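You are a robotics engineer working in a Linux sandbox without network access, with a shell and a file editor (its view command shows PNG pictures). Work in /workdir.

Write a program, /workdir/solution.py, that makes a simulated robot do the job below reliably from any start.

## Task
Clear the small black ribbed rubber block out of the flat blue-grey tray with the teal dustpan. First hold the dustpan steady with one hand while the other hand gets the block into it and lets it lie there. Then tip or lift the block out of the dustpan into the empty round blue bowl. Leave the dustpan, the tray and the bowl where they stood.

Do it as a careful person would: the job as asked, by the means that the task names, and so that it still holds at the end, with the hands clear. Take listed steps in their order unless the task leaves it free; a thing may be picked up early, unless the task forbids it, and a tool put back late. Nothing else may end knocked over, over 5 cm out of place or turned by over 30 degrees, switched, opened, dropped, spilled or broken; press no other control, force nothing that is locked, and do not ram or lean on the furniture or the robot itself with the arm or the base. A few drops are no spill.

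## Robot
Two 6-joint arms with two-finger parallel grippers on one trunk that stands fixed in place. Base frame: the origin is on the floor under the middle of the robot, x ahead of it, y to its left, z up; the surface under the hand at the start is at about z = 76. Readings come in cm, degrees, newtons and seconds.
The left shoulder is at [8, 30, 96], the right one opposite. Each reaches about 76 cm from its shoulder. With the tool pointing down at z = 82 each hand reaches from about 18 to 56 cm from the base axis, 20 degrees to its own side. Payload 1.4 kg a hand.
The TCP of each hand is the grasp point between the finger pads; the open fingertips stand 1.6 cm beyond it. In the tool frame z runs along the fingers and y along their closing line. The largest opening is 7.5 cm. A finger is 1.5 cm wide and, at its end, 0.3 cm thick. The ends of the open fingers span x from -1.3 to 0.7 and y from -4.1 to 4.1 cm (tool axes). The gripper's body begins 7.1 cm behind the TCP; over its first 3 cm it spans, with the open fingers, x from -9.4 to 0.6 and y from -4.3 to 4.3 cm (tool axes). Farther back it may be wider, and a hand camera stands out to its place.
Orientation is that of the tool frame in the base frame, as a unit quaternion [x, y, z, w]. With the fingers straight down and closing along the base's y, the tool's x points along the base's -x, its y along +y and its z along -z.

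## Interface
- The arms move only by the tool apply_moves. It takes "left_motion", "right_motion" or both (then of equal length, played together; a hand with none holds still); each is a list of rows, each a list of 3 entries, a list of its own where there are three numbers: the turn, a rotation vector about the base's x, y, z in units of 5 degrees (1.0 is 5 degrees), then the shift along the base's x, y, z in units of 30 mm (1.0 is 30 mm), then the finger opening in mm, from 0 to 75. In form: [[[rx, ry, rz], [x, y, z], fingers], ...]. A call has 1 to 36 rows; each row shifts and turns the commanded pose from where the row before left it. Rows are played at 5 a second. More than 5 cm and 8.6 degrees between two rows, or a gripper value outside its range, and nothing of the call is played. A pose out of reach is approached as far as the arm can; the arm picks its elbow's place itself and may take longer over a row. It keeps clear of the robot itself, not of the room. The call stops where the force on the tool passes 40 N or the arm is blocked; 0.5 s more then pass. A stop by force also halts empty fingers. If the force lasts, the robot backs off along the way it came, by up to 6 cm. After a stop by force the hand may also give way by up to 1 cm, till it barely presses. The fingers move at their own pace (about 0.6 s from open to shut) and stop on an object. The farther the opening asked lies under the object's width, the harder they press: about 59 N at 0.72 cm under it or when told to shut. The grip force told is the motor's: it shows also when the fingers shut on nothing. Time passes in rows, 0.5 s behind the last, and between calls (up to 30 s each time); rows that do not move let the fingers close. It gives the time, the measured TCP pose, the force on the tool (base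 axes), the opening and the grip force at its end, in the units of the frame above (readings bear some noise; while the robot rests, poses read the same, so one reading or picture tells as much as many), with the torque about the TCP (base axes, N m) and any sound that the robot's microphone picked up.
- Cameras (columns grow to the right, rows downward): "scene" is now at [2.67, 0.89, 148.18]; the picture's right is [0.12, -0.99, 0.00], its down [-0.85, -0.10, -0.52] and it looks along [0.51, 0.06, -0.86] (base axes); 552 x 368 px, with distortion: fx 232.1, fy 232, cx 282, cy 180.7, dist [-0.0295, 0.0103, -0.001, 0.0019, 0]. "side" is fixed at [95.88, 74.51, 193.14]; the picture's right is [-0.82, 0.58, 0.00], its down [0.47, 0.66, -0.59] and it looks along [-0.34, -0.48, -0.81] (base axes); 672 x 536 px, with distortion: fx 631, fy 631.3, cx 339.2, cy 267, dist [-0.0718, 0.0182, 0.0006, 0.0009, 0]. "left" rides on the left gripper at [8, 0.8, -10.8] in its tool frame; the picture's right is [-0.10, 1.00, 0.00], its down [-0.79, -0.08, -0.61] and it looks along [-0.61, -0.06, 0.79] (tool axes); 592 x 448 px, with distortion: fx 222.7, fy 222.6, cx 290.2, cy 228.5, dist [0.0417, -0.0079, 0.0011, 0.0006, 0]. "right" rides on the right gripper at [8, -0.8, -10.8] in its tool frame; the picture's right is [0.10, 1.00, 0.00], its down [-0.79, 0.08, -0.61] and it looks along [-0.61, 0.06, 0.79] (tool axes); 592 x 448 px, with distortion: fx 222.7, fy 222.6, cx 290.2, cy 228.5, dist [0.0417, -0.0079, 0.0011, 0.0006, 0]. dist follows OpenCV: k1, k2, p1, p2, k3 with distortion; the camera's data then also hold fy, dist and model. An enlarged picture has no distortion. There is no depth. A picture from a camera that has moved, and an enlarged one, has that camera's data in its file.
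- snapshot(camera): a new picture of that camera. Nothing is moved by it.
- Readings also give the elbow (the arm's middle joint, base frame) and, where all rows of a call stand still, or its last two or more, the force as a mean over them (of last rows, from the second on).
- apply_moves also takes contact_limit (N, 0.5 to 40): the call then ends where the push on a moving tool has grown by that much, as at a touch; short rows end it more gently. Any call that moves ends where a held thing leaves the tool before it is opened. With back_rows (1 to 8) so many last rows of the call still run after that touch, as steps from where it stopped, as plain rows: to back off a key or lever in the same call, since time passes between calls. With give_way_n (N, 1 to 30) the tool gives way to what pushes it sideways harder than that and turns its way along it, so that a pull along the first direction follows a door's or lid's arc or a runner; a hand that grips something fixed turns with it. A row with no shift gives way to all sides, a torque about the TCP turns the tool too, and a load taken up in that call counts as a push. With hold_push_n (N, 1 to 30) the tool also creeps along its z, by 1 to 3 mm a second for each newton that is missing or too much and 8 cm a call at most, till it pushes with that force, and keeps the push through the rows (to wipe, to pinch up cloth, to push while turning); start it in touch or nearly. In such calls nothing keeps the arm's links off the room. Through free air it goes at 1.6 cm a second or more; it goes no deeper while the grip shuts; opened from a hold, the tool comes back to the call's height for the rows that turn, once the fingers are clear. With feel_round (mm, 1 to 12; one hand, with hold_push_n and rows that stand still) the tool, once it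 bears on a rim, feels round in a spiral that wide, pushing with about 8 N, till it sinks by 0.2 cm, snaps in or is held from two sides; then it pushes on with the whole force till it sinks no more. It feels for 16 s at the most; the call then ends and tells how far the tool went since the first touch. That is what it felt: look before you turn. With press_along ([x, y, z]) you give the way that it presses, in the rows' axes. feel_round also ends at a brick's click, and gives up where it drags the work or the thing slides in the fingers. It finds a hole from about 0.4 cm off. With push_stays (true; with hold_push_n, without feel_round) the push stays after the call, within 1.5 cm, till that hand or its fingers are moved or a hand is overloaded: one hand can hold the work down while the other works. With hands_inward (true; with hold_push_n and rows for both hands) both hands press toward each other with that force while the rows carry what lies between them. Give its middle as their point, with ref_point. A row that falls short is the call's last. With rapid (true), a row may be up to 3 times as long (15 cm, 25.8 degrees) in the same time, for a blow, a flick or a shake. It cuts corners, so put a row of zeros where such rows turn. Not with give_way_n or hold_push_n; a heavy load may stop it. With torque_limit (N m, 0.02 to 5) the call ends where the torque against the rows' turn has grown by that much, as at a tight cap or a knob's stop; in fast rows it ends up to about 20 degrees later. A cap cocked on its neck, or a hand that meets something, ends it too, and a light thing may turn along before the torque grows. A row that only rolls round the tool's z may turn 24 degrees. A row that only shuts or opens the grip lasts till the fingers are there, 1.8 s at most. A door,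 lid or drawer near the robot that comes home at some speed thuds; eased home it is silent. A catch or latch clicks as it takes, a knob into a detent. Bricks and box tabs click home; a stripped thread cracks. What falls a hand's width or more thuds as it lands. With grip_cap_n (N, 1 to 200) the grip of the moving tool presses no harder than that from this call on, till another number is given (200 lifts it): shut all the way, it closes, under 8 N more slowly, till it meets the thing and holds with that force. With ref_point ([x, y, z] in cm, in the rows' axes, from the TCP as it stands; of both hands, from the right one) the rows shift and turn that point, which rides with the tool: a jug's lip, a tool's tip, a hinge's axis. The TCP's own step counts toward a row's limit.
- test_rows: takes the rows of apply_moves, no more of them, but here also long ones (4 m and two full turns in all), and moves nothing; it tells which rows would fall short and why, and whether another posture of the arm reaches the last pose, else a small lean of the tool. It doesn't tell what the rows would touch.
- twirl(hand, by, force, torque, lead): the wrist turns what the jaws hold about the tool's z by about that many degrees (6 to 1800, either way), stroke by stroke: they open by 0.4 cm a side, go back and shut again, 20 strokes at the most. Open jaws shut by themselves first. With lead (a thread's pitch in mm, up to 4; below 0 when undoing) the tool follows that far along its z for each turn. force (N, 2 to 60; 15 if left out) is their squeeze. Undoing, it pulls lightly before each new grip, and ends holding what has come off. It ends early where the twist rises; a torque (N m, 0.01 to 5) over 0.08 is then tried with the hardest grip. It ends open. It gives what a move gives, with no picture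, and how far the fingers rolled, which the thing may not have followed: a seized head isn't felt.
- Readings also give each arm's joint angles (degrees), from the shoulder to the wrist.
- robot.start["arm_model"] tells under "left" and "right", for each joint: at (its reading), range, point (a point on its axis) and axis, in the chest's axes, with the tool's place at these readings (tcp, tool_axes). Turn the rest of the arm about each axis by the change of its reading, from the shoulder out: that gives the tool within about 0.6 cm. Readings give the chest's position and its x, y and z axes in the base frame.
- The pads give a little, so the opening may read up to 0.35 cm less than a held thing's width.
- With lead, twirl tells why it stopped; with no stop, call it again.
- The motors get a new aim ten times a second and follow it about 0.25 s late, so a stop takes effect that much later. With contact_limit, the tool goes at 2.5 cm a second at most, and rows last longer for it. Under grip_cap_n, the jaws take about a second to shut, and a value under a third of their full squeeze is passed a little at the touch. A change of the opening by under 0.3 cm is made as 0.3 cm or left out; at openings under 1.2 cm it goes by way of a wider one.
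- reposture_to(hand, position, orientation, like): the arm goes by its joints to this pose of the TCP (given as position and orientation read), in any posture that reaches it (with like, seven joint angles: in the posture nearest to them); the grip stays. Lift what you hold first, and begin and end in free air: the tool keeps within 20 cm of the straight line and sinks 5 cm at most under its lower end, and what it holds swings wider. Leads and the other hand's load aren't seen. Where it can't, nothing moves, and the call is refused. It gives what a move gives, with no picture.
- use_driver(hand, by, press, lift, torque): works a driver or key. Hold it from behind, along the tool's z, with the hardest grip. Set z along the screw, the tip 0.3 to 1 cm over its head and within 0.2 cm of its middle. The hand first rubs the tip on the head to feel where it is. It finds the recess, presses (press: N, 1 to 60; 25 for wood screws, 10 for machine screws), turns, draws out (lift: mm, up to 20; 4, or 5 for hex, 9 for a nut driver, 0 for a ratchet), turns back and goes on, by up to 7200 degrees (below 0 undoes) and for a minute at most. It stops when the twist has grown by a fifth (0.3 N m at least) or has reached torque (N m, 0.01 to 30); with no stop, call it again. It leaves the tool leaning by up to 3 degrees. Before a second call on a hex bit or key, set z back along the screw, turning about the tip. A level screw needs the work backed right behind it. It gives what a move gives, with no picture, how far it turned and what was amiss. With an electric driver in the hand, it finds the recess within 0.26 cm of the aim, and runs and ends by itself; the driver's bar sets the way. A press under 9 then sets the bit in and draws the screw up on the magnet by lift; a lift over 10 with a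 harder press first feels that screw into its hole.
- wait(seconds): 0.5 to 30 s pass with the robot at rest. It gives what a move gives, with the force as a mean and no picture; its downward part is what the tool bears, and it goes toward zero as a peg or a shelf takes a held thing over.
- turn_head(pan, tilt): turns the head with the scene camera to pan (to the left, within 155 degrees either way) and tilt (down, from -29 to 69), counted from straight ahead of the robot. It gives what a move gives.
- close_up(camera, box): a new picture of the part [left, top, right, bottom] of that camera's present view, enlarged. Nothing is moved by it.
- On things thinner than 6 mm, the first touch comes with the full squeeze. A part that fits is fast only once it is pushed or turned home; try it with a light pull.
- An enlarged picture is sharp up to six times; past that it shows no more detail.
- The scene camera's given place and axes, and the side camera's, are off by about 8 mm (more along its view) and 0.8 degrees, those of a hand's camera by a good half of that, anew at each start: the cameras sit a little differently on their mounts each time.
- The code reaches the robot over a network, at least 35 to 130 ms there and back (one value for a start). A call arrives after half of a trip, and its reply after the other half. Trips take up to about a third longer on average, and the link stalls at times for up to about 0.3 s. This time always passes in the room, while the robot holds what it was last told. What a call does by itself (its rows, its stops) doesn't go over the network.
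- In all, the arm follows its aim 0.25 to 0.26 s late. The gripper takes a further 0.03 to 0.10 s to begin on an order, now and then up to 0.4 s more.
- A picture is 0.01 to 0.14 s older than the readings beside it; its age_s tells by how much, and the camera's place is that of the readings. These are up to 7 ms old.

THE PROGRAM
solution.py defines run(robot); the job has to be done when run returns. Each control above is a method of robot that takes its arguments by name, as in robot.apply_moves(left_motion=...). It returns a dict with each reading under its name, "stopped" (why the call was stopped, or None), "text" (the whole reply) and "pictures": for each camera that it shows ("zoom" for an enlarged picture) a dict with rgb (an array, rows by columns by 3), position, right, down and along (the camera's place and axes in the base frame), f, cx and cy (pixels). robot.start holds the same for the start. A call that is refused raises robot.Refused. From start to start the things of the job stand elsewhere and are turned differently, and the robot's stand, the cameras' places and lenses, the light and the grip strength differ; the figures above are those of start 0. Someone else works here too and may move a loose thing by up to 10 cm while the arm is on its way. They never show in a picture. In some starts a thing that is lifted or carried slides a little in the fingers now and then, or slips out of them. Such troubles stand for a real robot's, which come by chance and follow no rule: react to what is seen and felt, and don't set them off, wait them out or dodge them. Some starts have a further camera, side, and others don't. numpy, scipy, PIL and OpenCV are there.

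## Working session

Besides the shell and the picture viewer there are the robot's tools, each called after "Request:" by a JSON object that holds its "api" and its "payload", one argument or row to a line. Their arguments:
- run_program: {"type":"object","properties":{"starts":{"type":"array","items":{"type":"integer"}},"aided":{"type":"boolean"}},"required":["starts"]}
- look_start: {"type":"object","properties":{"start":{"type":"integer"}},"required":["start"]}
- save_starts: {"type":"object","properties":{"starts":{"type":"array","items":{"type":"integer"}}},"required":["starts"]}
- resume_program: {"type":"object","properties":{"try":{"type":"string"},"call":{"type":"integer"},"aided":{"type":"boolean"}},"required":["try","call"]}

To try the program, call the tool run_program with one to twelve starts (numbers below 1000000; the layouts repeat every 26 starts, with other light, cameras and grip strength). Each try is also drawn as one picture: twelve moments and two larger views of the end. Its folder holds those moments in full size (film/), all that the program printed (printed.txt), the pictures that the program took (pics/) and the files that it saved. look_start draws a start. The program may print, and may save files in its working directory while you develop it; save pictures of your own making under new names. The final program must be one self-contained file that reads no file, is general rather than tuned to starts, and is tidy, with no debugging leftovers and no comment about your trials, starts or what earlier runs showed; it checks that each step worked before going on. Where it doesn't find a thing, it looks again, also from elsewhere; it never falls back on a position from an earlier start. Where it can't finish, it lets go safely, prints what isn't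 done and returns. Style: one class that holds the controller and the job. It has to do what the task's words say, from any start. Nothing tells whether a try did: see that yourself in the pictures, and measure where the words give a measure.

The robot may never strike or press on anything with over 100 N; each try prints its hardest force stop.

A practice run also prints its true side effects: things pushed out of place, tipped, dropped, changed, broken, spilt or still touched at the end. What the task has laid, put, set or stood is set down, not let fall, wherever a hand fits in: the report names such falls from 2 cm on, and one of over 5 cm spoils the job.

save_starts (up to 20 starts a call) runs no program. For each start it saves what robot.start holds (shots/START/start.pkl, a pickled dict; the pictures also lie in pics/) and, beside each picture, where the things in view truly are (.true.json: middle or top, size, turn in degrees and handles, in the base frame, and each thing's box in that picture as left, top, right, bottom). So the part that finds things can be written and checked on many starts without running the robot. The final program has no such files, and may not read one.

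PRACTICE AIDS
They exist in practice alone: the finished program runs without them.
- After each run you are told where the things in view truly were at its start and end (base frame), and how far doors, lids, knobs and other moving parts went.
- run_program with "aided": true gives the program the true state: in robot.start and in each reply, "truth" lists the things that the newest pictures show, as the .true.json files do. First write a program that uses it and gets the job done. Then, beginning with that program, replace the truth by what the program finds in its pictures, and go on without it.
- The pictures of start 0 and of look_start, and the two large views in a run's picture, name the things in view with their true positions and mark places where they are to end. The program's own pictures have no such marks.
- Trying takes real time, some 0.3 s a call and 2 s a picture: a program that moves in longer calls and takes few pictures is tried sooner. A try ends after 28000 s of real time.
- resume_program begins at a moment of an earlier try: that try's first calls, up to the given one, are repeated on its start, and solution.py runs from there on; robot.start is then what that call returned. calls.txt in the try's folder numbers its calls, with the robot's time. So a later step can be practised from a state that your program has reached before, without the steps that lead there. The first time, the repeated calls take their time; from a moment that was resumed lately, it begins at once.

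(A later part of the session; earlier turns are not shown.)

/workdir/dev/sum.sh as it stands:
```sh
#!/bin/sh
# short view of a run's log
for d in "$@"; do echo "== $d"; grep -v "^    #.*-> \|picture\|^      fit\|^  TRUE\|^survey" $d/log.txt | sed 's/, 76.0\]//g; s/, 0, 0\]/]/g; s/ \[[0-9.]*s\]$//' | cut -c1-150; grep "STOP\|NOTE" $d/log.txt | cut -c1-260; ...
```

Request:
{"api": "run_program", "payload": {
  "starts": [9,1,0,17],
  "aided": true
}}

```text
start 9: the program ran to its end; ended at 350 s after 233 calls; force stops 0; side effects: none; picture: runs/021_start9/film.png
truly, at the start (base frame, cm): dustpan middle [52.2, -8.0, 79.2], turned 0.0 degrees; rubber grip middle [49.0, -30.0, 77.2], turned -90.0 degrees; dustpan top [56.0, -8.0, 76.5], turned 0.0 degrees; blue wash bowl middle [49.0, 23.9, 80.6], turned 54.0 degrees; grey tray middle [55.0, -34.0, 77.1], turned -90.0 degrees; left bench drawer middle [54.8, 18.0, 63.3], slid to 0.0 (shut 0.0, open 31.0); right bench drawer middle [54.8, -44.0, 63.3], slid to 0.0 (shut 0.0, open 31.0); sponge middle [75.0, 48.0, 77.6]
truly, at the end (base frame, cm): dustpan middle [52.0, -8.1, 79.2], turned 1.0 degrees; rubber grip middle [49.6, -26.6, 77.4], turned -8.0 degrees; dustpan top [55.8, -8.0, 76.5], turned 1.0 degrees; blue wash bowl middle [49.0, 23.9, 80.6], turned 54.0 degrees; grey tray middle [53.4, -37.8, 77.1], turned -98.0 degrees; right bench drawer middle [54.8, -44.0, 63.3], slid to 0.0 (shut 0.0, open 31.0)
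truly, parts that move: left bench drawer slides from 0 (shut) to 310 (open) mm: 0 at the start, 0 to 0 on the way, 0 at the end; right bench drawer slides from 0 (shut) to 310 (open) mm: 0 at the start, 0 to 0 on the way, 0 at the end; kitchen scale tare button slides from 0 (shut) to 2 (open) mm: -0 at the start, -0 to -0 on the way, -0 at the end
Not done: the block is not in the bowl: can't find the tray.

start 1: the program ran to its end; ended at 100 s after 81 calls; force stops 0; side effects: none; picture: runs/021_start1/film.png
truly, at the start (base frame, cm): dustpan middle [47.2, -3.0, 79.2], turned 0.0 degrees; rubber grip middle [44.0, -25.0, 77.2], turned -90.0 degrees; dustpan top [51.0, -3.0, 76.5], turned 0.0 degrees; blue wash bowl middle [54.3, 26.8, 80.6], turned 71.0 degrees; grey tray middle [50.0, -29.0, 77.1], turned -90.0 degrees; left bench drawer middle [49.8, 23.0, 63.3], slid to 0.0 (shut 0.0, open 31.0); right bench drawer middle [49.8, -39.0, 63.3], slid to 0.0 (shut 0.0, open 31.0); sponge middle [70.0, 53.0, 77.6]
truly, at the end (base frame, cm): dustpan middle [46.6, -2.7, 79.2], turned 0.0 degrees; rubber grip middle [50.8, 28.2, 77.2], turned -14.0 degrees; dustpan top [50.4, -2.8, 76.5], turned 0.0 degrees; blue wash bowl middle [55.3, 26.8, 80.6], turned 71.0 degrees; grey tray middle [50.3, -28.7, 77.1], turned -90.0 degrees; right bench drawer middle [49.8, -39.0, 63.3], slid to 0.0 (shut 0.0, open 31.0); left bench drawer middle [49.8, 23.0, 63.3], slid to 0.0 (shut 0.0, open 31.0)
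truly, parts that move: left bench drawer slides from 0 (shut) to 310 (open) mm: 0 at the start, 0 to 0 on the way, 0 at the end; right bench drawer slides from 0 (shut) to 310 (open) mm: 0 at the start, 0 to 0 on the way, 0 at the end; kitchen scale tare button slides from 0 (shut) to 2 (open) mm: -0 at the start, -0 to -0 on the way, -0 at the end

start 0: the program ran to its end; ended at 163 s after 111 calls; force stops 0; side effects: none; picture: runs/021_start0/film.png
truly, at the start (base frame, cm): dustpan middle [52.2, -3.0, 79.2], turned 0.0 degrees; rubber grip middle [49.0, -25.0, 77.2], turned -90.0 degrees; dustpan top [56.0, -3.0, 76.5], turned 0.0 degrees; blue wash bowl middle [57.6, 27.7, 80.6], turned 148.0 degrees; grey tray middle [55.0, -29.0, 77.1], turned -90.0 degrees; left bench drawer middle [54.8, 23.0, 63.3], slid to 0.0 (shut 0.0, open 31.0); right bench drawer middle [54.8, -39.0, 63.3], slid to 0.0 (shut 0.0, open 31.0); sponge middle [75.0, 53.0, 77.6]
truly, at the end (base frame, cm): dustpan middle [52.0, -3.4, 79.2], turned -1.0 degrees; rubber grip middle [62.8, 31.0, 77.4], turned -29.0 degrees; dustpan top [55.8, -3.5, 76.5], turned -1.0 degrees; blue wash bowl middle [67.0, 28.8, 80.6], turned 149.0 degrees; grey tray middle [55.2, -29.0, 77.1], turned -90.0 degrees; right bench drawer middle [54.8, -39.0, 63.3], slid to 0.0 (shut 0.0, open 31.0)
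truly, parts that move: left bench drawer slides from 0 (shut) to 310 (open) mm: 0 at the start, 0 to 0 on the way, 0 at the end; right bench drawer slides from 0 (shut) to 310 (open) mm: 0 at the start, 0 to 0 on the way, 0 at the end; kitchen scale tare button slides from 0 (shut) to 2 (open) mm: -0 at the start, -0 to -0 on the way, -0 at the end

start 17: the program ran to its end; ended at 142 s after 114 calls; force stops 0; side effects: none; picture: runs/021_start17/film.png
truly, at the start (base frame, cm): dustpan middle [47.2, -3.0, 79.2], turned 0.0 degrees; rubber grip middle [44.0, -25.0, 77.2], turned -90.0 degrees; dustpan top [51.0, -3.0, 76.5], turned 0.0 degrees; blue wash bowl middle [50.6, 25.0, 80.6], turned 177.0 degrees; grey tray middle [50.0, -29.0, 77.1], turned -90.0 degrees; left bench drawer middle [49.8, 23.0, 63.3], slid to 0.0 (shut 0.0, open 31.0); right bench drawer middle [49.8, -39.0, 63.3], slid to 0.0 (shut 0.0, open 31.0); sponge middle [70.0, 53.0, 77.6]
truly, at the end (base frame, cm): dustpan middle [47.4, -3.5, 79.2], turned 0.0 degrees; rubber grip middle [48.0, 26.6, 77.4], turned -32.0 degrees; dustpan top [51.2, -3.4, 76.5], turned 0.0 degrees; blue wash bowl middle [51.8, 24.9, 80.6], turned 177.0 degrees; grey tray middle [50.8, -28.4, 77.1], turned -91.0 degrees; right bench drawer middle [49.8, -39.0, 63.3], slid to 0.0 (shut 0.0, open 31.0); left bench drawer middle [49.8, 23.0, 63.3], slid to 0.0 (shut 0.0, open 31.0)
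truly, parts that move: left bench drawer slides from 0 (shut) to 310 (open) mm: 0 at the start, 0 to 0 on the way, 0 at the end; right bench drawer slides from 0 (shut) to 310 (open) mm: 0 at the start, 0 to 0 on the way, 0 at the end; kitchen scale tare button slides from 0 (shut) to 2 (open) mm: -0 at the start, -0 to -0 on the way, -0 at the end
```

```bash
cd /workdir; sh dev/sum.sh runs/021_start9 | sed -n 1,70p; grep "FAULT\|TRUE" runs/021_start9/log.txt | head -40
```

```text
== runs/021_start9
FAULT planned [np.str_('right'), 0.5645355900935979]
  things {'pan': '[51.3, -9.6@[0]', 'bowl': '[47.8, 22.3@[90]', 'tray': '[53.9, -36.0@[180]', 'block': '[48.0, -31.6@[89]'}
plan_pan() = (G(c2.0 [39.3, -9.6, 80.8] y-0 p-20 r-4) [-3.5, 6.0, 0.0] [6.0, -5.0, 1.3] 120)
refind(left pan [51.3, -9.6@[0]) = [53.1, -9.6, 76.5]@[3, -1, -4]
refind(left pan [53.1, -9.6, 76.5]@[3, -1, -4]) = [53.1, -9.4, 76.7]@[3, -1, -5]
refind(left pan [53.1, -9.4, 76.7]@[3, -1, -5]) = [52.9, -9.3, 76.8]@[3, -1, -6]
grip_pan(G(c2.0 [39.3, -9.6, 80.8] y-0 p-20 r-4)) = True
unmoved((bowl tray)) = True
slide_pan([-3.5, 6.0, 0.0]) = True
plan_take(right (pan . [120, 110, 130, 300, 290, 310] 0.00)) = (G(c1.7 [48.0, -31.6, 77.3] y269 p0 r0) 4.60)
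refind(right block [48.0, -31.6@[89]) = [49.0, -30.0, 75.5]@[90]
refind(right block [49.0, -30.0, 75.5]@[90]) = [49.0, -30.0, 75.3]@[92]
touch_down(right [49.0, -29.7, 77.4]@[92, 0, 180]) = True
plan_lay G(c1.5 [53.8, -8.8, 77.3] y290 p0 r8)
FAULT dropped
lay_block(right (pan . [120, 110, 130, 300, 290, 310] 0.00)) = False
  things {'tray': '[53.8, -35.9@[179]', 'block': '[48.9, -26.1@[177]'}
plan_take(right (pan . [120, 110, 130, 300, 290, 310] 0.00)) = (G(c6.0 [48.9, -26.1, 77.3] y357 p-20 r-8) 4.60)
refind(right block [48.9, -26.1@[177]) = [50.5, -24.3, 75.8]@[174]
refind(right block [50.5, -24.3, 75.8]@[174]) = [50.4, -24.3, 75.8]@[173]
touch_down(right [49.8, -24.1, 77.7]@[176, 20, -171]) = True
plan_lay G(c2.2 [53.8, -8.8, 77.3] y110 p-25 r-12)
refind(right pan [47.9, -3.7@[-1]) = None
lay_block(right (pan . [120, 110, 130, 300, 290, 310] 0.00)) = False
touch_down(right [49.8, -24.1, 77.7]@[176, 20, -171]) = True
  things {'pan': '[47.9, -3.7@[-2]', 'bowl': '[47.8, 22.3@[90]', 'tray': '[51.8, -38.3@[172]', 'block': '[48.7, -26.9@[174]'}
plan_pan() = (G(c1.9 [35.8, -3.4, 80.8] y-2 p-20 r4) [0.0, 0.0, 0.0] [3.0, -5.0, 1.3] 100)
refind(left pan [47.9, -3.7@[-2]) = [49.3, -3.7, 76.1]@[2, -1, -4]
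refind(left pan [49.3, -3.7, 76.1]@[2, -1, -4]) = [49.3, -3.5, 76.3]@[2, -1, -5]
refind(left pan [49.3, -3.5, 76.3]@[2, -1, -5]) = [49.3, -3.5, 76.5]@[2, -1, -5]
grip_pan(G(c1.9 [35.8, -3.4, 80.8] y-2 p-20 r4)) = True
unmoved((bowl tray)) = True
slide_pan([0.0, 0.0, 0.0]) = True
plan_take(right (pan . [100, 90, 110, 280, 270, 290] 0.00)) = (G(c7.6 [48.7, -26.9, 77.3] y354 p-35 r4) 4.60)
refind(right block [48.7, -26.9@[174]) = [50.5, -24.9, 75.9]@[172]
refind(right block [50.5, -24.9, 75.9]@[172]) = [50.5, -24.8, 75.9]@[176]
touch_down(right [49.8, -24.7, 77.7]@[173, 35, 175]) = True
plan_lay G(c4.8 [50.8, -7.3, 77.3] y90 p-40 r8)
refind(right pan [47.9, -3.7@[-2]) = None
lay_block(right (pan . [100, 90, 110, 280, 270, 290] 0.00)) = False
  things {'tray': '[40.5, -36.4@[79]'}
plan_lay G(c7.4 [50.7, -8.8, 77.3] y90 p-35 r4)
refind(right pan [47.9, -3.7@[-2]) = None
lay_block(right (pan . [100, 90, 110, 280, 270, 290] 0.00)) = False
  things {'tray': '[41.1, -34.7@[121]'}
plan_lay G(c7.5 [50.8, -7.3, 77.3] y110 p-45 r-8)
refind(right pan [47.9, -3.7@[-2]) = None
lay_block(right (pan . [100, 90, 110, 280, 270, 290] 0.00)) = False
  things {'tray': '[40.2, -35.9@[-102]'}
plan_lay G(c9.4 [50.7, -8.8, 77.3] y90 p-35 r4)
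refind(right pan [47.9, -3.7@[-2]) = None
lay_block(right (pan . [100, 90, 110, 280, 270, 290] 0.00)) = False
  things {'tray': '[40.8, -36.2@[-100]'}
plan_lay G(c11.4 [50.7, -8.8, 77.3] y90 p-35 r4)
refind(right pan [47.9, -3.7@[-2]) = None
lay_block(right (pan . [100, 90, 110, 280, 270, 290] 0.00)) = False
  things {'tray': '[43.6, -35.1@[-82]'}
plan_lay G(c10.5 [50.8, -7.3, 77.3] y110 p-45 r-8)
refind(right pan [47.9, -3.7@[-2]) = None
lay_block(right (pan . [100, 90, 110, 280, 270, 290] 0.00)) = False
  things {'tray': '[40.9, -34.7@[120]'}
touch_down(right [49.8, -24.7, 77.7]@[173, 35, 175]) = True
  things {'pan': '[48.1, -4.6@[-1]', 'bowl': '[47.8, 22.3@[90]', 'tray': '[52.8, -38.8@[173]', 'block': '[49.0, -27.4@[175]'}
plan_pan() = (G(c4.7 [36.0, -4.3, 80.8] y-1 p-5 r4) [-3.2, 0.0, 0.0] [3.0, -5.0, 1.3] 0)
refind(left pan [48.1, -4.6@[-1]) = [49.4, -4.4@[2, 0, -2]
refind(left pan [49.4, -4.4@[2, 0, -2]) = [49.6, -4.1, 76.2]@[2, -1, -3]
refind(left pan [49.6, -4.1, 76.2]@[2, -1, -3]) = [49.6, -4.2, 76.3]@[2, -1, -4]
grip_pan(G(c4.7 [36.0, -4.3, 80.8] y-1 p-5 r4)) = True
unmoved((bowl tray)) = True
  TRUE pan [52.2, -8.0, 79.2] 0.0 0 [76.0, 82.4]
  TRUE block [49.0, -30.0, 77.2] -90.0 0 [76.4, 78.0]
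  TRUE bowl [49.0, 23.9, 80.6] 54.0 0 [76.0, 85.3]
  TRUE tray [55.0, -34.0, 77.1] -90.0 0 [76.0, 78.2]
FAULT planned [np.str_('right'), 0.5645355900935979]
  TRUE pan [49.1, -2.8, 79.2] -1.0 0 [75.9, 82.5]
  TRUE pan [48.8, -2.4, 79.2] -1.0 0 [76.0, 82.4]
  TRUE block [49.6, -30.0, 77.2] -90.0 0 [76.4, 78.0]
  TRUE block [48.9, -29.9, 84.5] -90.0 1 [83.7, 85.4]
  TRUE block [52.7, -19.0, 85.5] -79.0 4 [84.6, 86.5]
  TRUE block [49.7, -24.4, 77.4] -2.0 90 [76.4, 78.5]
FAULT dropped
  TRUE block [50.0, -25.0, 77.7] -7.0 78 [76.5, 78.9]
  TRUE tray [53.6, -36.4, 77.1] -97.0 0 [76.0, 78.2]
  TRUE block [46.9, -23.4, 83.9] -8.0 80 [82.6, 85.1]
  TRUE tray [50.4, -34.8, 82.4] -98.0 4 [80.1, 84.8]
  TRUE block [28.0, -38.9, 94.7] 0.0 92 [92.5, 96.9]
  TRUE tray [31.4, -49.2, 89.6] -96.0 26 [79.7, 99.5]
  TRUE block [41.8, -24.3, 97.1] 4.0 92 [94.9, 99.3]
  TRUE tray [46.0, -34.4, 92.0] -91.0 26 [82.3, 101.8]
  TRUE block [27.6, -38.9, 95.0] 0.0 92 [92.7, 97.2]
  TRUE tray [30.9, -49.3, 89.8] -96.0 27 [79.8, 99.8]
  TRUE block [46.3, -22.2, 84.0] -8.0 83 [82.7, 85.4]
  TRUE tray [49.6, -33.5, 81.8] -99.0 8 [78.3, 85.3]
  TRUE block [50.2, -23.8, 80.6] -8.0 83 [79.4, 81.9]
  TRUE tray [53.6, -35.2, 78.7] -99.0 6 [75.9, 81.6]
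  TRUE block [50.4, -23.9, 80.2] -9.0 82 [79.0, 81.4]
  TRUE block [50.3, -24.2, 79.4] -8.0 81 [78.3, 80.6]
  TRUE tray [53.6, -35.7, 78.0] -99.0 4 [76.0, 80.0]
  TRUE block [49.8, -24.6, 78.8] -8.0 80 [77.6, 79.9]
  TRUE tray [53.2, -36.1, 77.6] -98.0 3 [76.0, 79.3]
  TRUE block [49.6, -24.7, 78.5] -8.0 80 [77.4, 79.7]
  TRUE block [49.5, -24.8, 78.0] -8.0 79 [76.8, 79.2]
  TRUE tray [52.9, -36.2, 77.3] -98.0 1 [76.0, 78.5]
  TRUE block [49.5, -24.7, 77.7] -8.0 78 [76.5, 78.9]
  TRUE block [49.5, -25.1, 77.4] -8.0 90 [76.4, 78.5]
  TRUE block [49.8, -25.1, 77.4] -8.0 90 [76.4, 78.5]
  TRUE tray [53.2, -36.2, 77.1] -98.0 0 [76.0, 78.2]
  TRUE block [50.4, -25.0, 77.4] -9.0 90 [76.4, 78.5]
  TRUE tray [53.7, -36.2, 77.1] -99.0 0 [76.0, 78.2]
```

```bash
cd /workdir; sh dev/sum.sh runs/021_start1 runs/021_start0 runs/021_start17 | grep -v "^unmoved\|^slide"; grep "TRUE bowl" runs/021_start{1,0,17}/log.txt
```

```text
== runs/021_start1
FAULT planned [np.str_('right'), 0.8384775994837416]
  things {'pan': '[46.9, -3.7@[0]', 'bowl': '[54.0, 26.6@[129]', 'tray': '[49.3, -30.4@[180]', 'block': '[43.3, -26.1@[90]'}
plan_pan() = (G(c2.3 [34.9, -3.6, 80.8] y-0 p-15 r4) [0.0, 0.0, 0.0] [6.0, -5.0, 1.3] 120)
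refind(left pan [46.9, -3.7@[0]) = [48.2, -2.0, 75.9]@[-1, 1, 2]
refind(left pan [48.2, -2.0, 75.9]@[-1, 1, 2]) = [48.1, -2.0, 75.8]@[-1, 1, 3]
refind(left pan [48.1, -2.0, 75.8]@[-1, 1, 3]) = [48.2, -2.1, 75.8]@[-2, 1, 3]
grip_pan(G(c2.3 [34.9, -3.6, 80.8] y-0 p-15 r4)) = True
plan_take(right (pan . [120, 110, 130, 300, 290, 310] 0.00)) = (G(c3.1 [43.3, -26.1, 77.3] y270 p10 r0) 4.60)
refind(right block [43.3, -26.1@[90]) = [44.1, -24.1, 75.8]@[91]
refind(right block [44.1, -24.1, 75.8]@[91]) = [44.1, -24.2, 75.8]@[91]
touch_down(right [44.1, -24.1, 78.0]@[91, -10, 180]) = True
plan_lay G(c3.2 [52.9, -8.7, 77.3] y290 p10 r8)
FAULT dropped
lay_block(right (pan . [120, 110, 130, 300, 290, 310] 0.00)) = False
  things {'tray': '[49.6, -30.0@[180]', 'block': '[56.9, -9.4@[140]'}
  things {'pan': '[46.9, -3.5@[-2]', 'bowl': '[54.0, 26.6@[129]', 'tray': '[49.5, -30.1@[180]', 'block': '[56.8, -11.2@[140]'}
plan_take(left (bowl . . 7.00)) = (G(c15.9 [57.7, -11.9, 77.3] y320 p-45 r4) 4.60)
refind(left block [56.8, -11.2@[140]) = [57.3, -9.6@[146]
refind(left block [57.3, -9.6@[146]) = [57.7, -9.9, 75.9]@[147]
touch_down(left [58.1, -10.1, 77.5]@[143, 45, 174]) = True
plan_lay G(c4.3 [50.9, 27.5, 77.5] y345 p-35 r0)
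refind(left bowl [54.0, 26.6@[129]) = [53.5, 27.3, 74.7]@[129, -4, 2]
refind(left bowl [53.5, 27.3, 74.7]@[129, -4, 2]) = [53.7, 27.0, 74.6]@[129, -4, 2]
touch_down(left [50.1, 28.0, 76.9]@[165, 31, 179]) = True
refind(left block [50.7, 27.8@[-15]) = None
lay_block(left (bowl . . 7.00)) = False
  things {'pan': '[46.3, -3.5@[-1]', 'bowl': '[55.0, 26.6@[90]', 'block': '[51.1, 28.1@[155]'}
  things {'pan': '[46.3, -3.4@[-1]', 'bowl': '[55.0, 26.6@[117]', 'tray': '[49.5, -30.1@[180]'}
    #32 t42.0 r n3 d[0.0, 0.0, 0.0]  -> [52.79, -12.54, 93.36] off[0.2, -0.3, 0.2] F[-1.9, -1.0, -0.7] w3.53/0.1  NOTE heard=thud
== runs/021_start0
FAULT planned [np.str_('right'), 0.8487736805713387]
  things {'pan': '[50.9, -3.4@[-1]', 'bowl': '[56.2, 26.9@[106]', 'tray': '[53.1, -29.1@[180]', 'block': '[47.2, -25.0@[89]'}
plan_pan() = (G(c1.7 [38.9, -3.2, 80.8] y-1 p-30 r0) [0.0, 4.0, 0.0] [3.0, -2.5, 1.3] 20)
refind(left pan [50.9, -3.4@[-1]) = [52.9, -3.2@[-2, 0, 1]
refind(left pan [52.9, -3.2@[-2, 0, 1]) = [53.0, -2.9@[-2, 0, 1]
refind(left pan [53.0, -2.9@[-2, 0, 1]) = [52.9, -3.2, 76.1]@[-1, 0, 1]
grip_pan(G(c1.7 [38.9, -3.2, 80.8] y-1 p-30 r0)) = True
  things {'pan': '[50.9, -3.5@[-1]', 'bowl': '[64.6, 27.9@[115]', 'tray': '[53.2, -29.1@[180]', 'block': '[47.2, -25.0@[89]'}
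plan_pan() = (G(c5.5 [38.9, -3.4, 80.8] y-1 p-5 r0) [-7.2, 0.0, 0.0] [6.0, -5.0, 1.3] 120)
refind(left pan [50.9, -3.5@[-1]) = [52.8, -3.4, 75.9]@[-2]
refind(left pan [52.8, -3.4, 75.9]@[-2]) = [52.9, -3.2@[-2]
refind(left pan [52.9, -3.2@[-2]) = [52.9, -3.2, 76.1]@[-3]
grip_pan(G(c5.5 [38.9, -3.4, 80.8] y-1 p-5 r0)) = True
plan_take(right (pan . [120, 110, 130, 300, 290, 310] 0.00)) = (G(c2.5 [47.2, -25.0, 77.3] y269 p10 r0) 4.60)
refind(right block [47.2, -25.0@[89]) = [48.5, -25.1, 75.4]@[92]
refind(right block [48.5, -25.1, 75.4]@[92]) = [48.8, -25.3, 75.2]@[91]
touch_down(right [48.8, -25.2, 77.3]@[91, -10, 180]) = True
plan_lay G(c1.7 [49.7, -8.6, 77.3] y290 p10 r0)
FAULT dropped
lay_block(right (pan . [120, 110, 130, 300, 290, 310] 0.00)) = False
  things {'tray': '[53.4, -28.9@[-179]', 'block': '[51.8, -10.3@[108]'}
  things {'pan': '[43.9, -3.2@[-1]', 'bowl': '[64.6, 27.8@[115]', 'tray': '[53.4, -29.2@[179]', 'block': '[51.6, -10.4@[109]'}
plan_take(left (bowl . . 7.00)) = (G(c6.5 [51.6, -10.4, 77.3] y289 p-40 r8) 4.60)
refind(left block [51.6, -10.4@[109]) = [53.4, -11.0@[107]
refind(left block [53.4, -11.0@[107]) = [53.4, -11.0, 76.1]@[107]
touch_down(left [53.1, -10.3, 77.8]@[100, 40, 170]) = True
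plan_lay G(c3.8 [61.8, 29.4, 77.5] y330 p-35 r0)
refind(left bowl [64.6, 27.8@[115]) = [65.8, 28.9, 75.6]@[115, -1, 1]
refind(left bowl [65.8, 28.9, 75.6]@[115, -1, 1]) = [65.9, 28.8, 75.5]@[115, -1, 1]
touch_down(left [62.5, 30.7, 77.6]@[150, 34, 180]) = True
refind(left block [63.1, 30.3@[-30]) = None
lay_block(left (bowl . . 7.00)) = False
  things {'pan': '[44.1, -3.5@[-1]', 'bowl': '[65.4, 27.9@[107]', 'block': '[62.7, 30.5@[141]'}
  things {'pan': '[44.0, -3.4@[-1]', 'bowl': '[65.4, 27.9@[112]', 'tray': '[53.3, -29.1@[179]'}
refind(left pan [44.0, -3.4@[-1]) = [45.8, -3.4, 75.9]@[-2]
refind(left pan [45.8, -3.4, 75.9]@[-2]) = [45.9, -3.3@[-2, 0, 1]
refind(left pan [45.9, -3.3@[-2, 0, 1]) = [45.8, -3.3, 76.1]@[-3, 0, 1]
grip_pan(G(c6.1 [32.0, -3.3, 80.8] y-1 p-5 r0)) = True
  things {'pan': '[50.7, -3.8@[-2]', 'bowl': '[65.4, 27.9@[109]', 'tray': '[53.4, -29.1@[179]'}
    #47 t77.7 r n3 d[0.0, 0.0, 0.0]  -> [51.03, -11.28, 91.15] off[-0.0, -0.3, 0.3] F[-1.2, 0.0, -0.2] w3.53/0.0  NOTE heard=thud
== runs/021_start17
FAULT planned [np.str_('right'), 0.32882298308998725]
  things {'pan': '[45.8, -1.6@[0]', 'bowl': '[49.0, 25.7@[116]', 'tray': '[48.3, -26.9@[0]', 'block': '[42.2, -23.1@[89]'}
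plan_pan() = (G(c3.0 [33.7, -1.7, 80.8] y0 p-10 r8) [0.0, 0.0, 0.0] [6.0, -5.0, 1.3] 120)
refind(left pan [45.8, -1.6@[0]) = [47.1, -3.0@[2, 0, -1]
refind(left pan [47.1, -3.0@[2, 0, -1]) = [47.2, -2.8, 76.1]@[2, 0, -1]
refind(left pan [47.2, -2.8, 76.1]@[2, 0, -1]) = [47.1, -3.0, 76.3]@[2, 1, -1]
grip_pan(G(c3.0 [33.7, -1.7, 80.8] y0 p-10 r8)) = True
plan_take(right (pan . [120, 110, 130, 300, 290, 310] 0.00)) = (G(c6.0 [42.2, -23.1, 77.3] y269 p20 r0) 4.60)
refind(right block [42.2, -23.1@[89]) = [44.1, -24.8, 75.6]@[88]
refind(right block [44.1, -24.8, 75.6]@[88]) = [44.3, -25.0, 75.5]@[89]
touch_down(right [44.3, -25.0, 77.6]@[89, -20, 180]) = True
plan_lay G(c5.1 [51.8, -6.6, 77.3] y290 p20 r8)
FAULT dropped
lay_block(right (pan . [120, 110, 130, 300, 290, 310] 0.00)) = False
  things {'tray': '[49.1, -26.0@[0]', 'block': '[49.0, -22.6@[125]'}
plan_take(right (pan . [120, 110, 130, 300, 290, 310] 0.00)) = (G(c10.5 [49.0, -22.6, 77.3] y305 p15 r4) 4.60)
refind(right block [49.0, -22.6@[125]) = [50.9, -24.1, 75.7]@[118]
refind(right block [50.9, -24.1, 75.7]@[118]) = [51.1, -24.3, 75.7]@[119]
touch_down(right [51.0, -24.2, 77.8]@[120, -15, 176]) = True
plan_lay G(c7.3 [51.8, -6.6, 77.3] y290 p20 r8)
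refind(right pan [45.8, -1.6@[0]) = [47.6, -2.7, 76.1]@[-2]
refind(right pan [47.6, -2.7, 76.1]@[-2]) = [47.8, -2.7, 76.1]@[-2]
touch_down(right [53.4, -8.0, 78.3]@[110, -20, 171]) = True
refind(right block [53.6, -8.0@[-70]) = [53.7, -7.5, 76.2]@[-70]
lay_block(right (pan . [120, 110, 130, 300, 290, 310] 0.00)) = True
  things {'pan': '[46.0, -2.0@[0]', 'bowl': '[49.0, 25.7@[116]', 'tray': '[49.1, -26.3@[0]', 'block': '[51.6, -6.3@[112]'}
plan_take(left (bowl . . 7.00)) = (G(c5.9 [51.6, -6.3, 77.3] y292 p-30 r8) 4.60)
refind(left block [51.6, -6.3@[112]) = [53.4, -8.8, 76.3]@[113]
  things {'pan': '[45.9, -2.0@[0]', 'bowl': '[49.0, 25.7@[116]', 'block': '[51.6, -6.3@[112]'}
plan_take(left (bowl . . 7.00)) = (G(c7.8 [51.6, -6.3, 77.3] y292 p-30 r8) 4.60)
refind(left block [51.6, -6.3@[112]) = [53.5, -8.9, 76.3]@[113]
refind(left block [53.5, -8.9, 76.3]@[113]) = [53.1, -8.5, 76.5]@[113]
touch_down(left [52.8, -7.9, 78.3]@[108, 30, 171]) = True
plan_lay G(c2.9 [46.2, 27.2, 77.5] y330 p-25 r0)
refind(left bowl [49.0, 25.7@[116]) = [50.3, 24.9, 76.3]@[116, 2, 1]
refind(left bowl [50.3, 24.9, 76.3]@[116, 2, 1]) = [50.3, 24.6, 76.3]@[116, 2, 1]
touch_down(left [46.9, 26.5, 78.4]@[151, 26, -178]) = True
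refind(left block [47.5, 26.2@[-30]) = [48.2, 26.0, 76.3]@[-29]
lay_block(left (bowl . . 7.00)) = True
  things {'pan': '[46.0, -2.1@[0]', 'bowl': '[50.1, 25.6@[41]', 'tray': '[49.1, -26.3@[0]'}
    #34 t42.3 r n3 d[0.0, 0.0, 0.0]  -> [47.76, -24.89, 94.11] off[-0.0, -0.1, -0.6] F[1.9, -1.4, -1.0] w3.53/0.1  NOTE heard=thud
runs/021_start1/log.txt:  TRUE bowl [54.3, 26.8, 80.6] 71.0 0 [76.0, 85.3]
runs/021_start1/log.txt:  TRUE bowl [55.3, 26.8, 80.6] 71.0 0 [76.0, 85.3]
runs/021_start0/log.txt:  TRUE bowl [57.6, 27.7, 80.6] 148.0 0 [76.0, 85.3]
runs/021_start0/log.txt:  TRUE bowl [66.2, 28.8, 80.6] 150.0 0 [76.0, 85.3]
runs/021_start0/log.txt:  TRUE bowl [67.0, 28.8, 80.6] 149.0 0 [76.0, 85.3]
runs/021_start17/log.txt:  TRUE bowl [50.6, 25.0, 80.6] 177.0 0 [76.0, 85.3]
runs/021_start17/log.txt:  TRUE bowl [51.8, 24.9, 80.6] 177.0 0 [76.0, 85.3]
```

```bash
cd /workdir; for s in 17 1; do awk '/^plan_take\(left/{buf=""} {buf=buf"\n"$0} END{print buf}' runs/021_start$s/log.txt | sed -n '/^plan_lay/,/^lay_block/p' | cut -c1-170; done
```

```text
plan_lay G(c2.9 [46.2, 27.2, 77.5] y330 p-25 r0)
    #93 t125.4 l n15 d[-8.1, 34.2, 6.3]  -> [42.96, 29.14, 91.99] off[0.3, -0.1, -0.4] F[5.4, 0.1, 0.4] w1.37/53.3 
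  TRUE block [42.6, 29.4, 90.9] -32.0 88 [89.6, 92.3]
    #94 picture left
      fit bowl ([50.3, 24.9, 76.3]@[116, 2, 1] 0.96)
refind(left bowl [49.0, 25.7, 76.0]@[116, 0, 0]) = [50.3, 24.9, 76.3]@[116, 2, 1] [0.1s]
    #95 t126.7 l n2 d[2.1, -1.2, -2.1]  -> [44.4, 28.24, 90.03] off[-0.4, 0.3, -0.2] F[-7.6, 0.2, -1.7] w1.37/53.8 
  TRUE block [44.0, 28.7, 89.0] -32.0 90 [87.7, 90.3]
    #96 picture left
      fit bowl ([50.3, 24.6, 76.3]@[116, 2, 1] 0.97)
refind(left bowl [50.3, 24.9, 76.3]@[116, 2, 1]) = [50.3, 24.6, 76.3]@[116, 2, 1] [0.1s]
    #97 t127.6 l n1 d[0.7, -0.5, -0.1]  -> [45.15, 27.62, 90.0] off[-0.4, 0.1, -0.1] F[-4.7, 1.9, -1.0] w1.37/53.3 
  TRUE block [44.7, 28.0, 88.9] -32.0 91 [87.6, 90.3]
    #98 picture scene
      fit bowl ([49.0, 25.8, 76.0]@[116, 0, 0] 0.96)
unmoved((bowl)) = True [0.0s]
    #99 t129.3 l n5 d[1.9, -1.0, -8.8]  -> [47.61, 26.41, 81.8] off[0.2, -0.0, 0.5] F[0.1, 0.9, 2.2] w1.37/53.2 
    #100 t130.0 l n1 d[-0.4, 0.1, -0.6]  -> [47.06, 26.46, 81.11] off[0.0, -0.1, 0.4] F[-0.2, -0.2, 1.5] w1.37/53.0 
    #101 t130.8 l n1 d[-0.0, -0.0, -0.6]  -> [47.18, 26.47, 80.58] off[0.2, -0.1, 0.4] F[-0.2, 0.4, 2.5] w1.37/53.0 
    #102 t131.5 l n1 d[-0.0, -0.0, -0.6]  -> [47.17, 26.46, 79.97] off[0.2, -0.1, 0.4] F[0.6, 0.7, 2.0] w1.37/52.8 
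    #103 t132.3 l n1 d[-0.0, -0.0, -0.6]  -> [47.17, 26.42, 79.3] off[0.2, -0.1, 0.4] F[0.9, 0.5, 2.3] w1.37/52.8 
    #104 t133.0 l n1 d[-0.0, -0.0, -0.6]  -> [47.2, 26.44, 78.74] off[0.2, -0.0, 0.4] F[0.1, 1.2, 1.0] w1.37/52.9 
    #105 t133.8 l n1 d[-0.0, -0.0, -0.6]  -> [47.29, 26.44, 78.55] off[0.3, -0.0, 0.8] F[-2.1, -0.2, 5.3] w1.37/52.5 
    #106 t134.6 l n1 d[-0.0, -0.0, -0.6]  -> [47.6, 26.4, 78.47] off[0.7, -0.0, 1.3] F[-2.1, 0.6, 6.9] w1.37/53.1 
    #107 t135.3 l n1 d[-0.0, -0.0, -0.6]  -> [48.32, 26.34, 78.39] off[1.4, -0.1, 1.9] F[-4.9, 0.6, 5.7] w1.37/52.9 
    #108 t136.1 l n1 d[0.0, 0.0, 1.0]  -> [48.31, 26.31, 78.46] off[1.4, -0.1, 1.0] F[-3.1, -0.9, 1.4] w1.37/53.0 
touch_down(left [46.9, 26.5, 78.4]@[151, 26, -178]) = True [0.0s]
    #109 picture scene
      fit bowl ([50.0, 25.7, 76.0]@[116, 0, 0] 0.96)
unmoved((bowl)) = True [0.0s]
    #110 t137.5 l n3 d[0.0, 0.0, 0.0]  -> [47.74, 26.31, 78.06] off[0.8, -0.1, 0.6] F[-2.5, -0.1, 2.7] w3.15/0.0 
    #111 t139.8 l n9 d[-2.1, 1.8, 15.2]  -> [44.66, 28.03, 91.96] off[-0.2, -0.2, -0.7] F[0.0, -0.8, -3.3] w3.15/0.1 
  TRUE block [48.0, 26.6, 77.4] -32.0 90 [76.4, 78.5]
  TRUE bowl [51.8, 24.9, 80.6] 177.0 0 [76.0, 85.3]
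    #112 picture left
      fit bowl ([51.4, 24.8, 76.3]@[116, 1, 1] 0.98)
refind(left block [47.5, 26.2, 76.0]@[-30, 0, 0]) = [48.2, 26.0, 76.3]@[-29, 0, 0] [0.1s]
lay_block(left (bowl . . 7.00)) = True [0.8s]
plan_lay G(c4.3 [50.9, 27.5, 77.5] y345 p-35 r0)
    #60 t83.9 l n16 d[-8.0, 36.4, 7.8]  -> [45.86, 28.8, 91.61] off[0.1, -0.0, 0.1] F[6.3, -0.9, 0.6] w1.82/50.9 
  TRUE pan [46.6, -2.7, 79.2] 0.0 0 [76.0, 82.4]
  TRUE block [45.4, 28.8, 91.8] -14.0 172 [90.5, 93.0]
    #61 picture left
      fit bowl ([53.5, 27.3, 74.7]@[129, -4, 2] 0.98)
refind(left bowl [54.0, 26.6, 76.0]@[129, 0, 0]) = [53.5, 27.3, 74.7]@[129, -4, 2] [0.1s]
    #62 t85.0 l n2 d[1.5, 0.1, -3.4]  -> [46.83, 28.96, 88.23] off[-0.5, 0.1, 0.0] F[-6.8, 0.4, -0.7] w1.82/51.6 
    #63 picture left
      fit bowl ([53.7, 27.0, 74.6]@[129, -4, 2] 0.98)
refind(left bowl [53.5, 27.3, 74.7]@[129, -4, 2]) = [53.7, 27.0, 74.6]@[129, -4, 2] [0.1s]
    #64 t85.9 l n1 d[0.8, -0.4, -0.0]  -> [47.73, 28.7, 88.22] off[-0.4, 0.2, 0.1] F[-7.7, -0.2, -0.9] w1.82/51.2 
    #65 picture scene
      fit bowl ([54.0, 26.4, 76.0]@[129, 0, 0] 0.98)
unmoved((bowl)) = True [0.0s]
    #66 t87.5 l n5 d[2.4, -0.8, -8.5]  -> [50.46, 27.91, 80.2] off[-0.0, 0.1, 0.5] F[-2.7, -0.4, 2.4] w1.82/51.2 
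    #67 t88.3 l n1 d[-0.3, 0.0, -0.6]  -> [50.35, 27.87, 79.7] off[0.1, 0.1, 0.6] F[1.0, 0.6, 2.5] w1.82/50.9 
    #68 t89.0 l n1 d[0.0, 0.0, -0.6]  -> [50.28, 27.89, 79.03] off[0.1, 0.1, 0.5] F[0.3, 0.5, 2.3] w1.82/50.5 
    #69 t89.8 l n1 d[0.0, 0.0, -0.6]  -> [50.26, 27.88, 78.4] off[0.0, 0.1, 0.5] F[-0.7, 1.4, 1.5] w1.82/51.0 
    #70 t90.5 l n1 d[0.0, 0.0, -0.6]  -> [50.32, 27.85, 77.79] off[0.1, 0.0, 0.5] F[0.2, 1.1, 2.4] w1.82/51.3 
    #71 t91.3 l n1 d[0.0, 0.0, -0.6]  -> [50.57, 27.89, 77.58] off[0.4, 0.0, 0.9] F[-1.1, 0.2, 3.9] w1.82/51.0 
    #72 t92.0 l n1 d[-0.3, 0.1, -0.6]  -> [50.8, 27.87, 77.45] off[0.9, -0.0, 1.3] F[-2.2, 0.7, 5.7] w1.82/51.0 
    #73 t92.8 l n1 d[0.0, 0.0, -0.6]  -> [51.35, 27.9, 77.34] off[1.5, -0.0, 1.8] F[-1.9, 0.6, 5.9] w1.82/51.0 
    #74 t93.5 l n1 d[-0.0, -0.0, 0.9]  -> [51.34, 27.89, 77.39] off[1.5, -0.0, 1.0] F[-0.2, 0.5, 0.3] w1.82/51.2 
touch_down(left [50.1, 28.0, 76.9]@[165, 31, 179]) = True [0.0s]
    #75 picture scene
      fit bowl ([55.1, 26.2, 76.0]@[129, 0, 0] 1.00)
unmoved((bowl)) = True [0.0s]
    #76 t95.0 l n3 d[0.0, 0.0, 0.0]  -> [50.74, 27.88, 77.13] off[0.9, -0.0, 0.7] F[-0.6, 0.1, 1.1] w3.2/0.0 
    #77 t97.3 l n9 d[-3.1, 0.9, 15.0]  -> [46.46, 28.79, 90.92] off[-0.4, -0.0, -0.5] F[-3.0, -0.9, -2.9] w3.2/0.0 
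  TRUE block [50.8, 28.2, 77.2] -14.0 180 [76.4, 78.0]
  TRUE bowl [55.3, 26.8, 80.6] 71.0 0 [76.0, 85.3]
    #78 picture left
      fit bowl ([54.5, 27.3, 74.7]@[129, -4, 2] 0.98)
refind(left block [50.7, 27.8, 76.0]@[-15, 0, 0]) = None [0.1s]
lay_block(left (bowl . . 7.00)) = False [0.7s]
```

```bash
cd /workdir; python dev/vt.py block runs/021_start1/shot_078.pkl runs/021_start17/shot_112.pkl runs/021_start1/shot_080.pkl runs/021_start1/shot_063.pkl
```

```text
runs/021_start1/shot_078.pkl (array([56.6,  3.6, 76. ]), 80) [50.8, 28.2, 77.2]
runs/021_start17/shot_112.pkl (array([48.5, 25.9, 76. ]), 151) [48.0, 26.6, 77.4]
runs/021_start1/shot_080.pkl (array([51.1, 28.1, 76. ]), 155) [50.8, 28.2, 77.2]
runs/021_start1/shot_063.pkl (array([55.9,  0.9, 76. ]), 85) [45.4, 28.8, 91.8]
```

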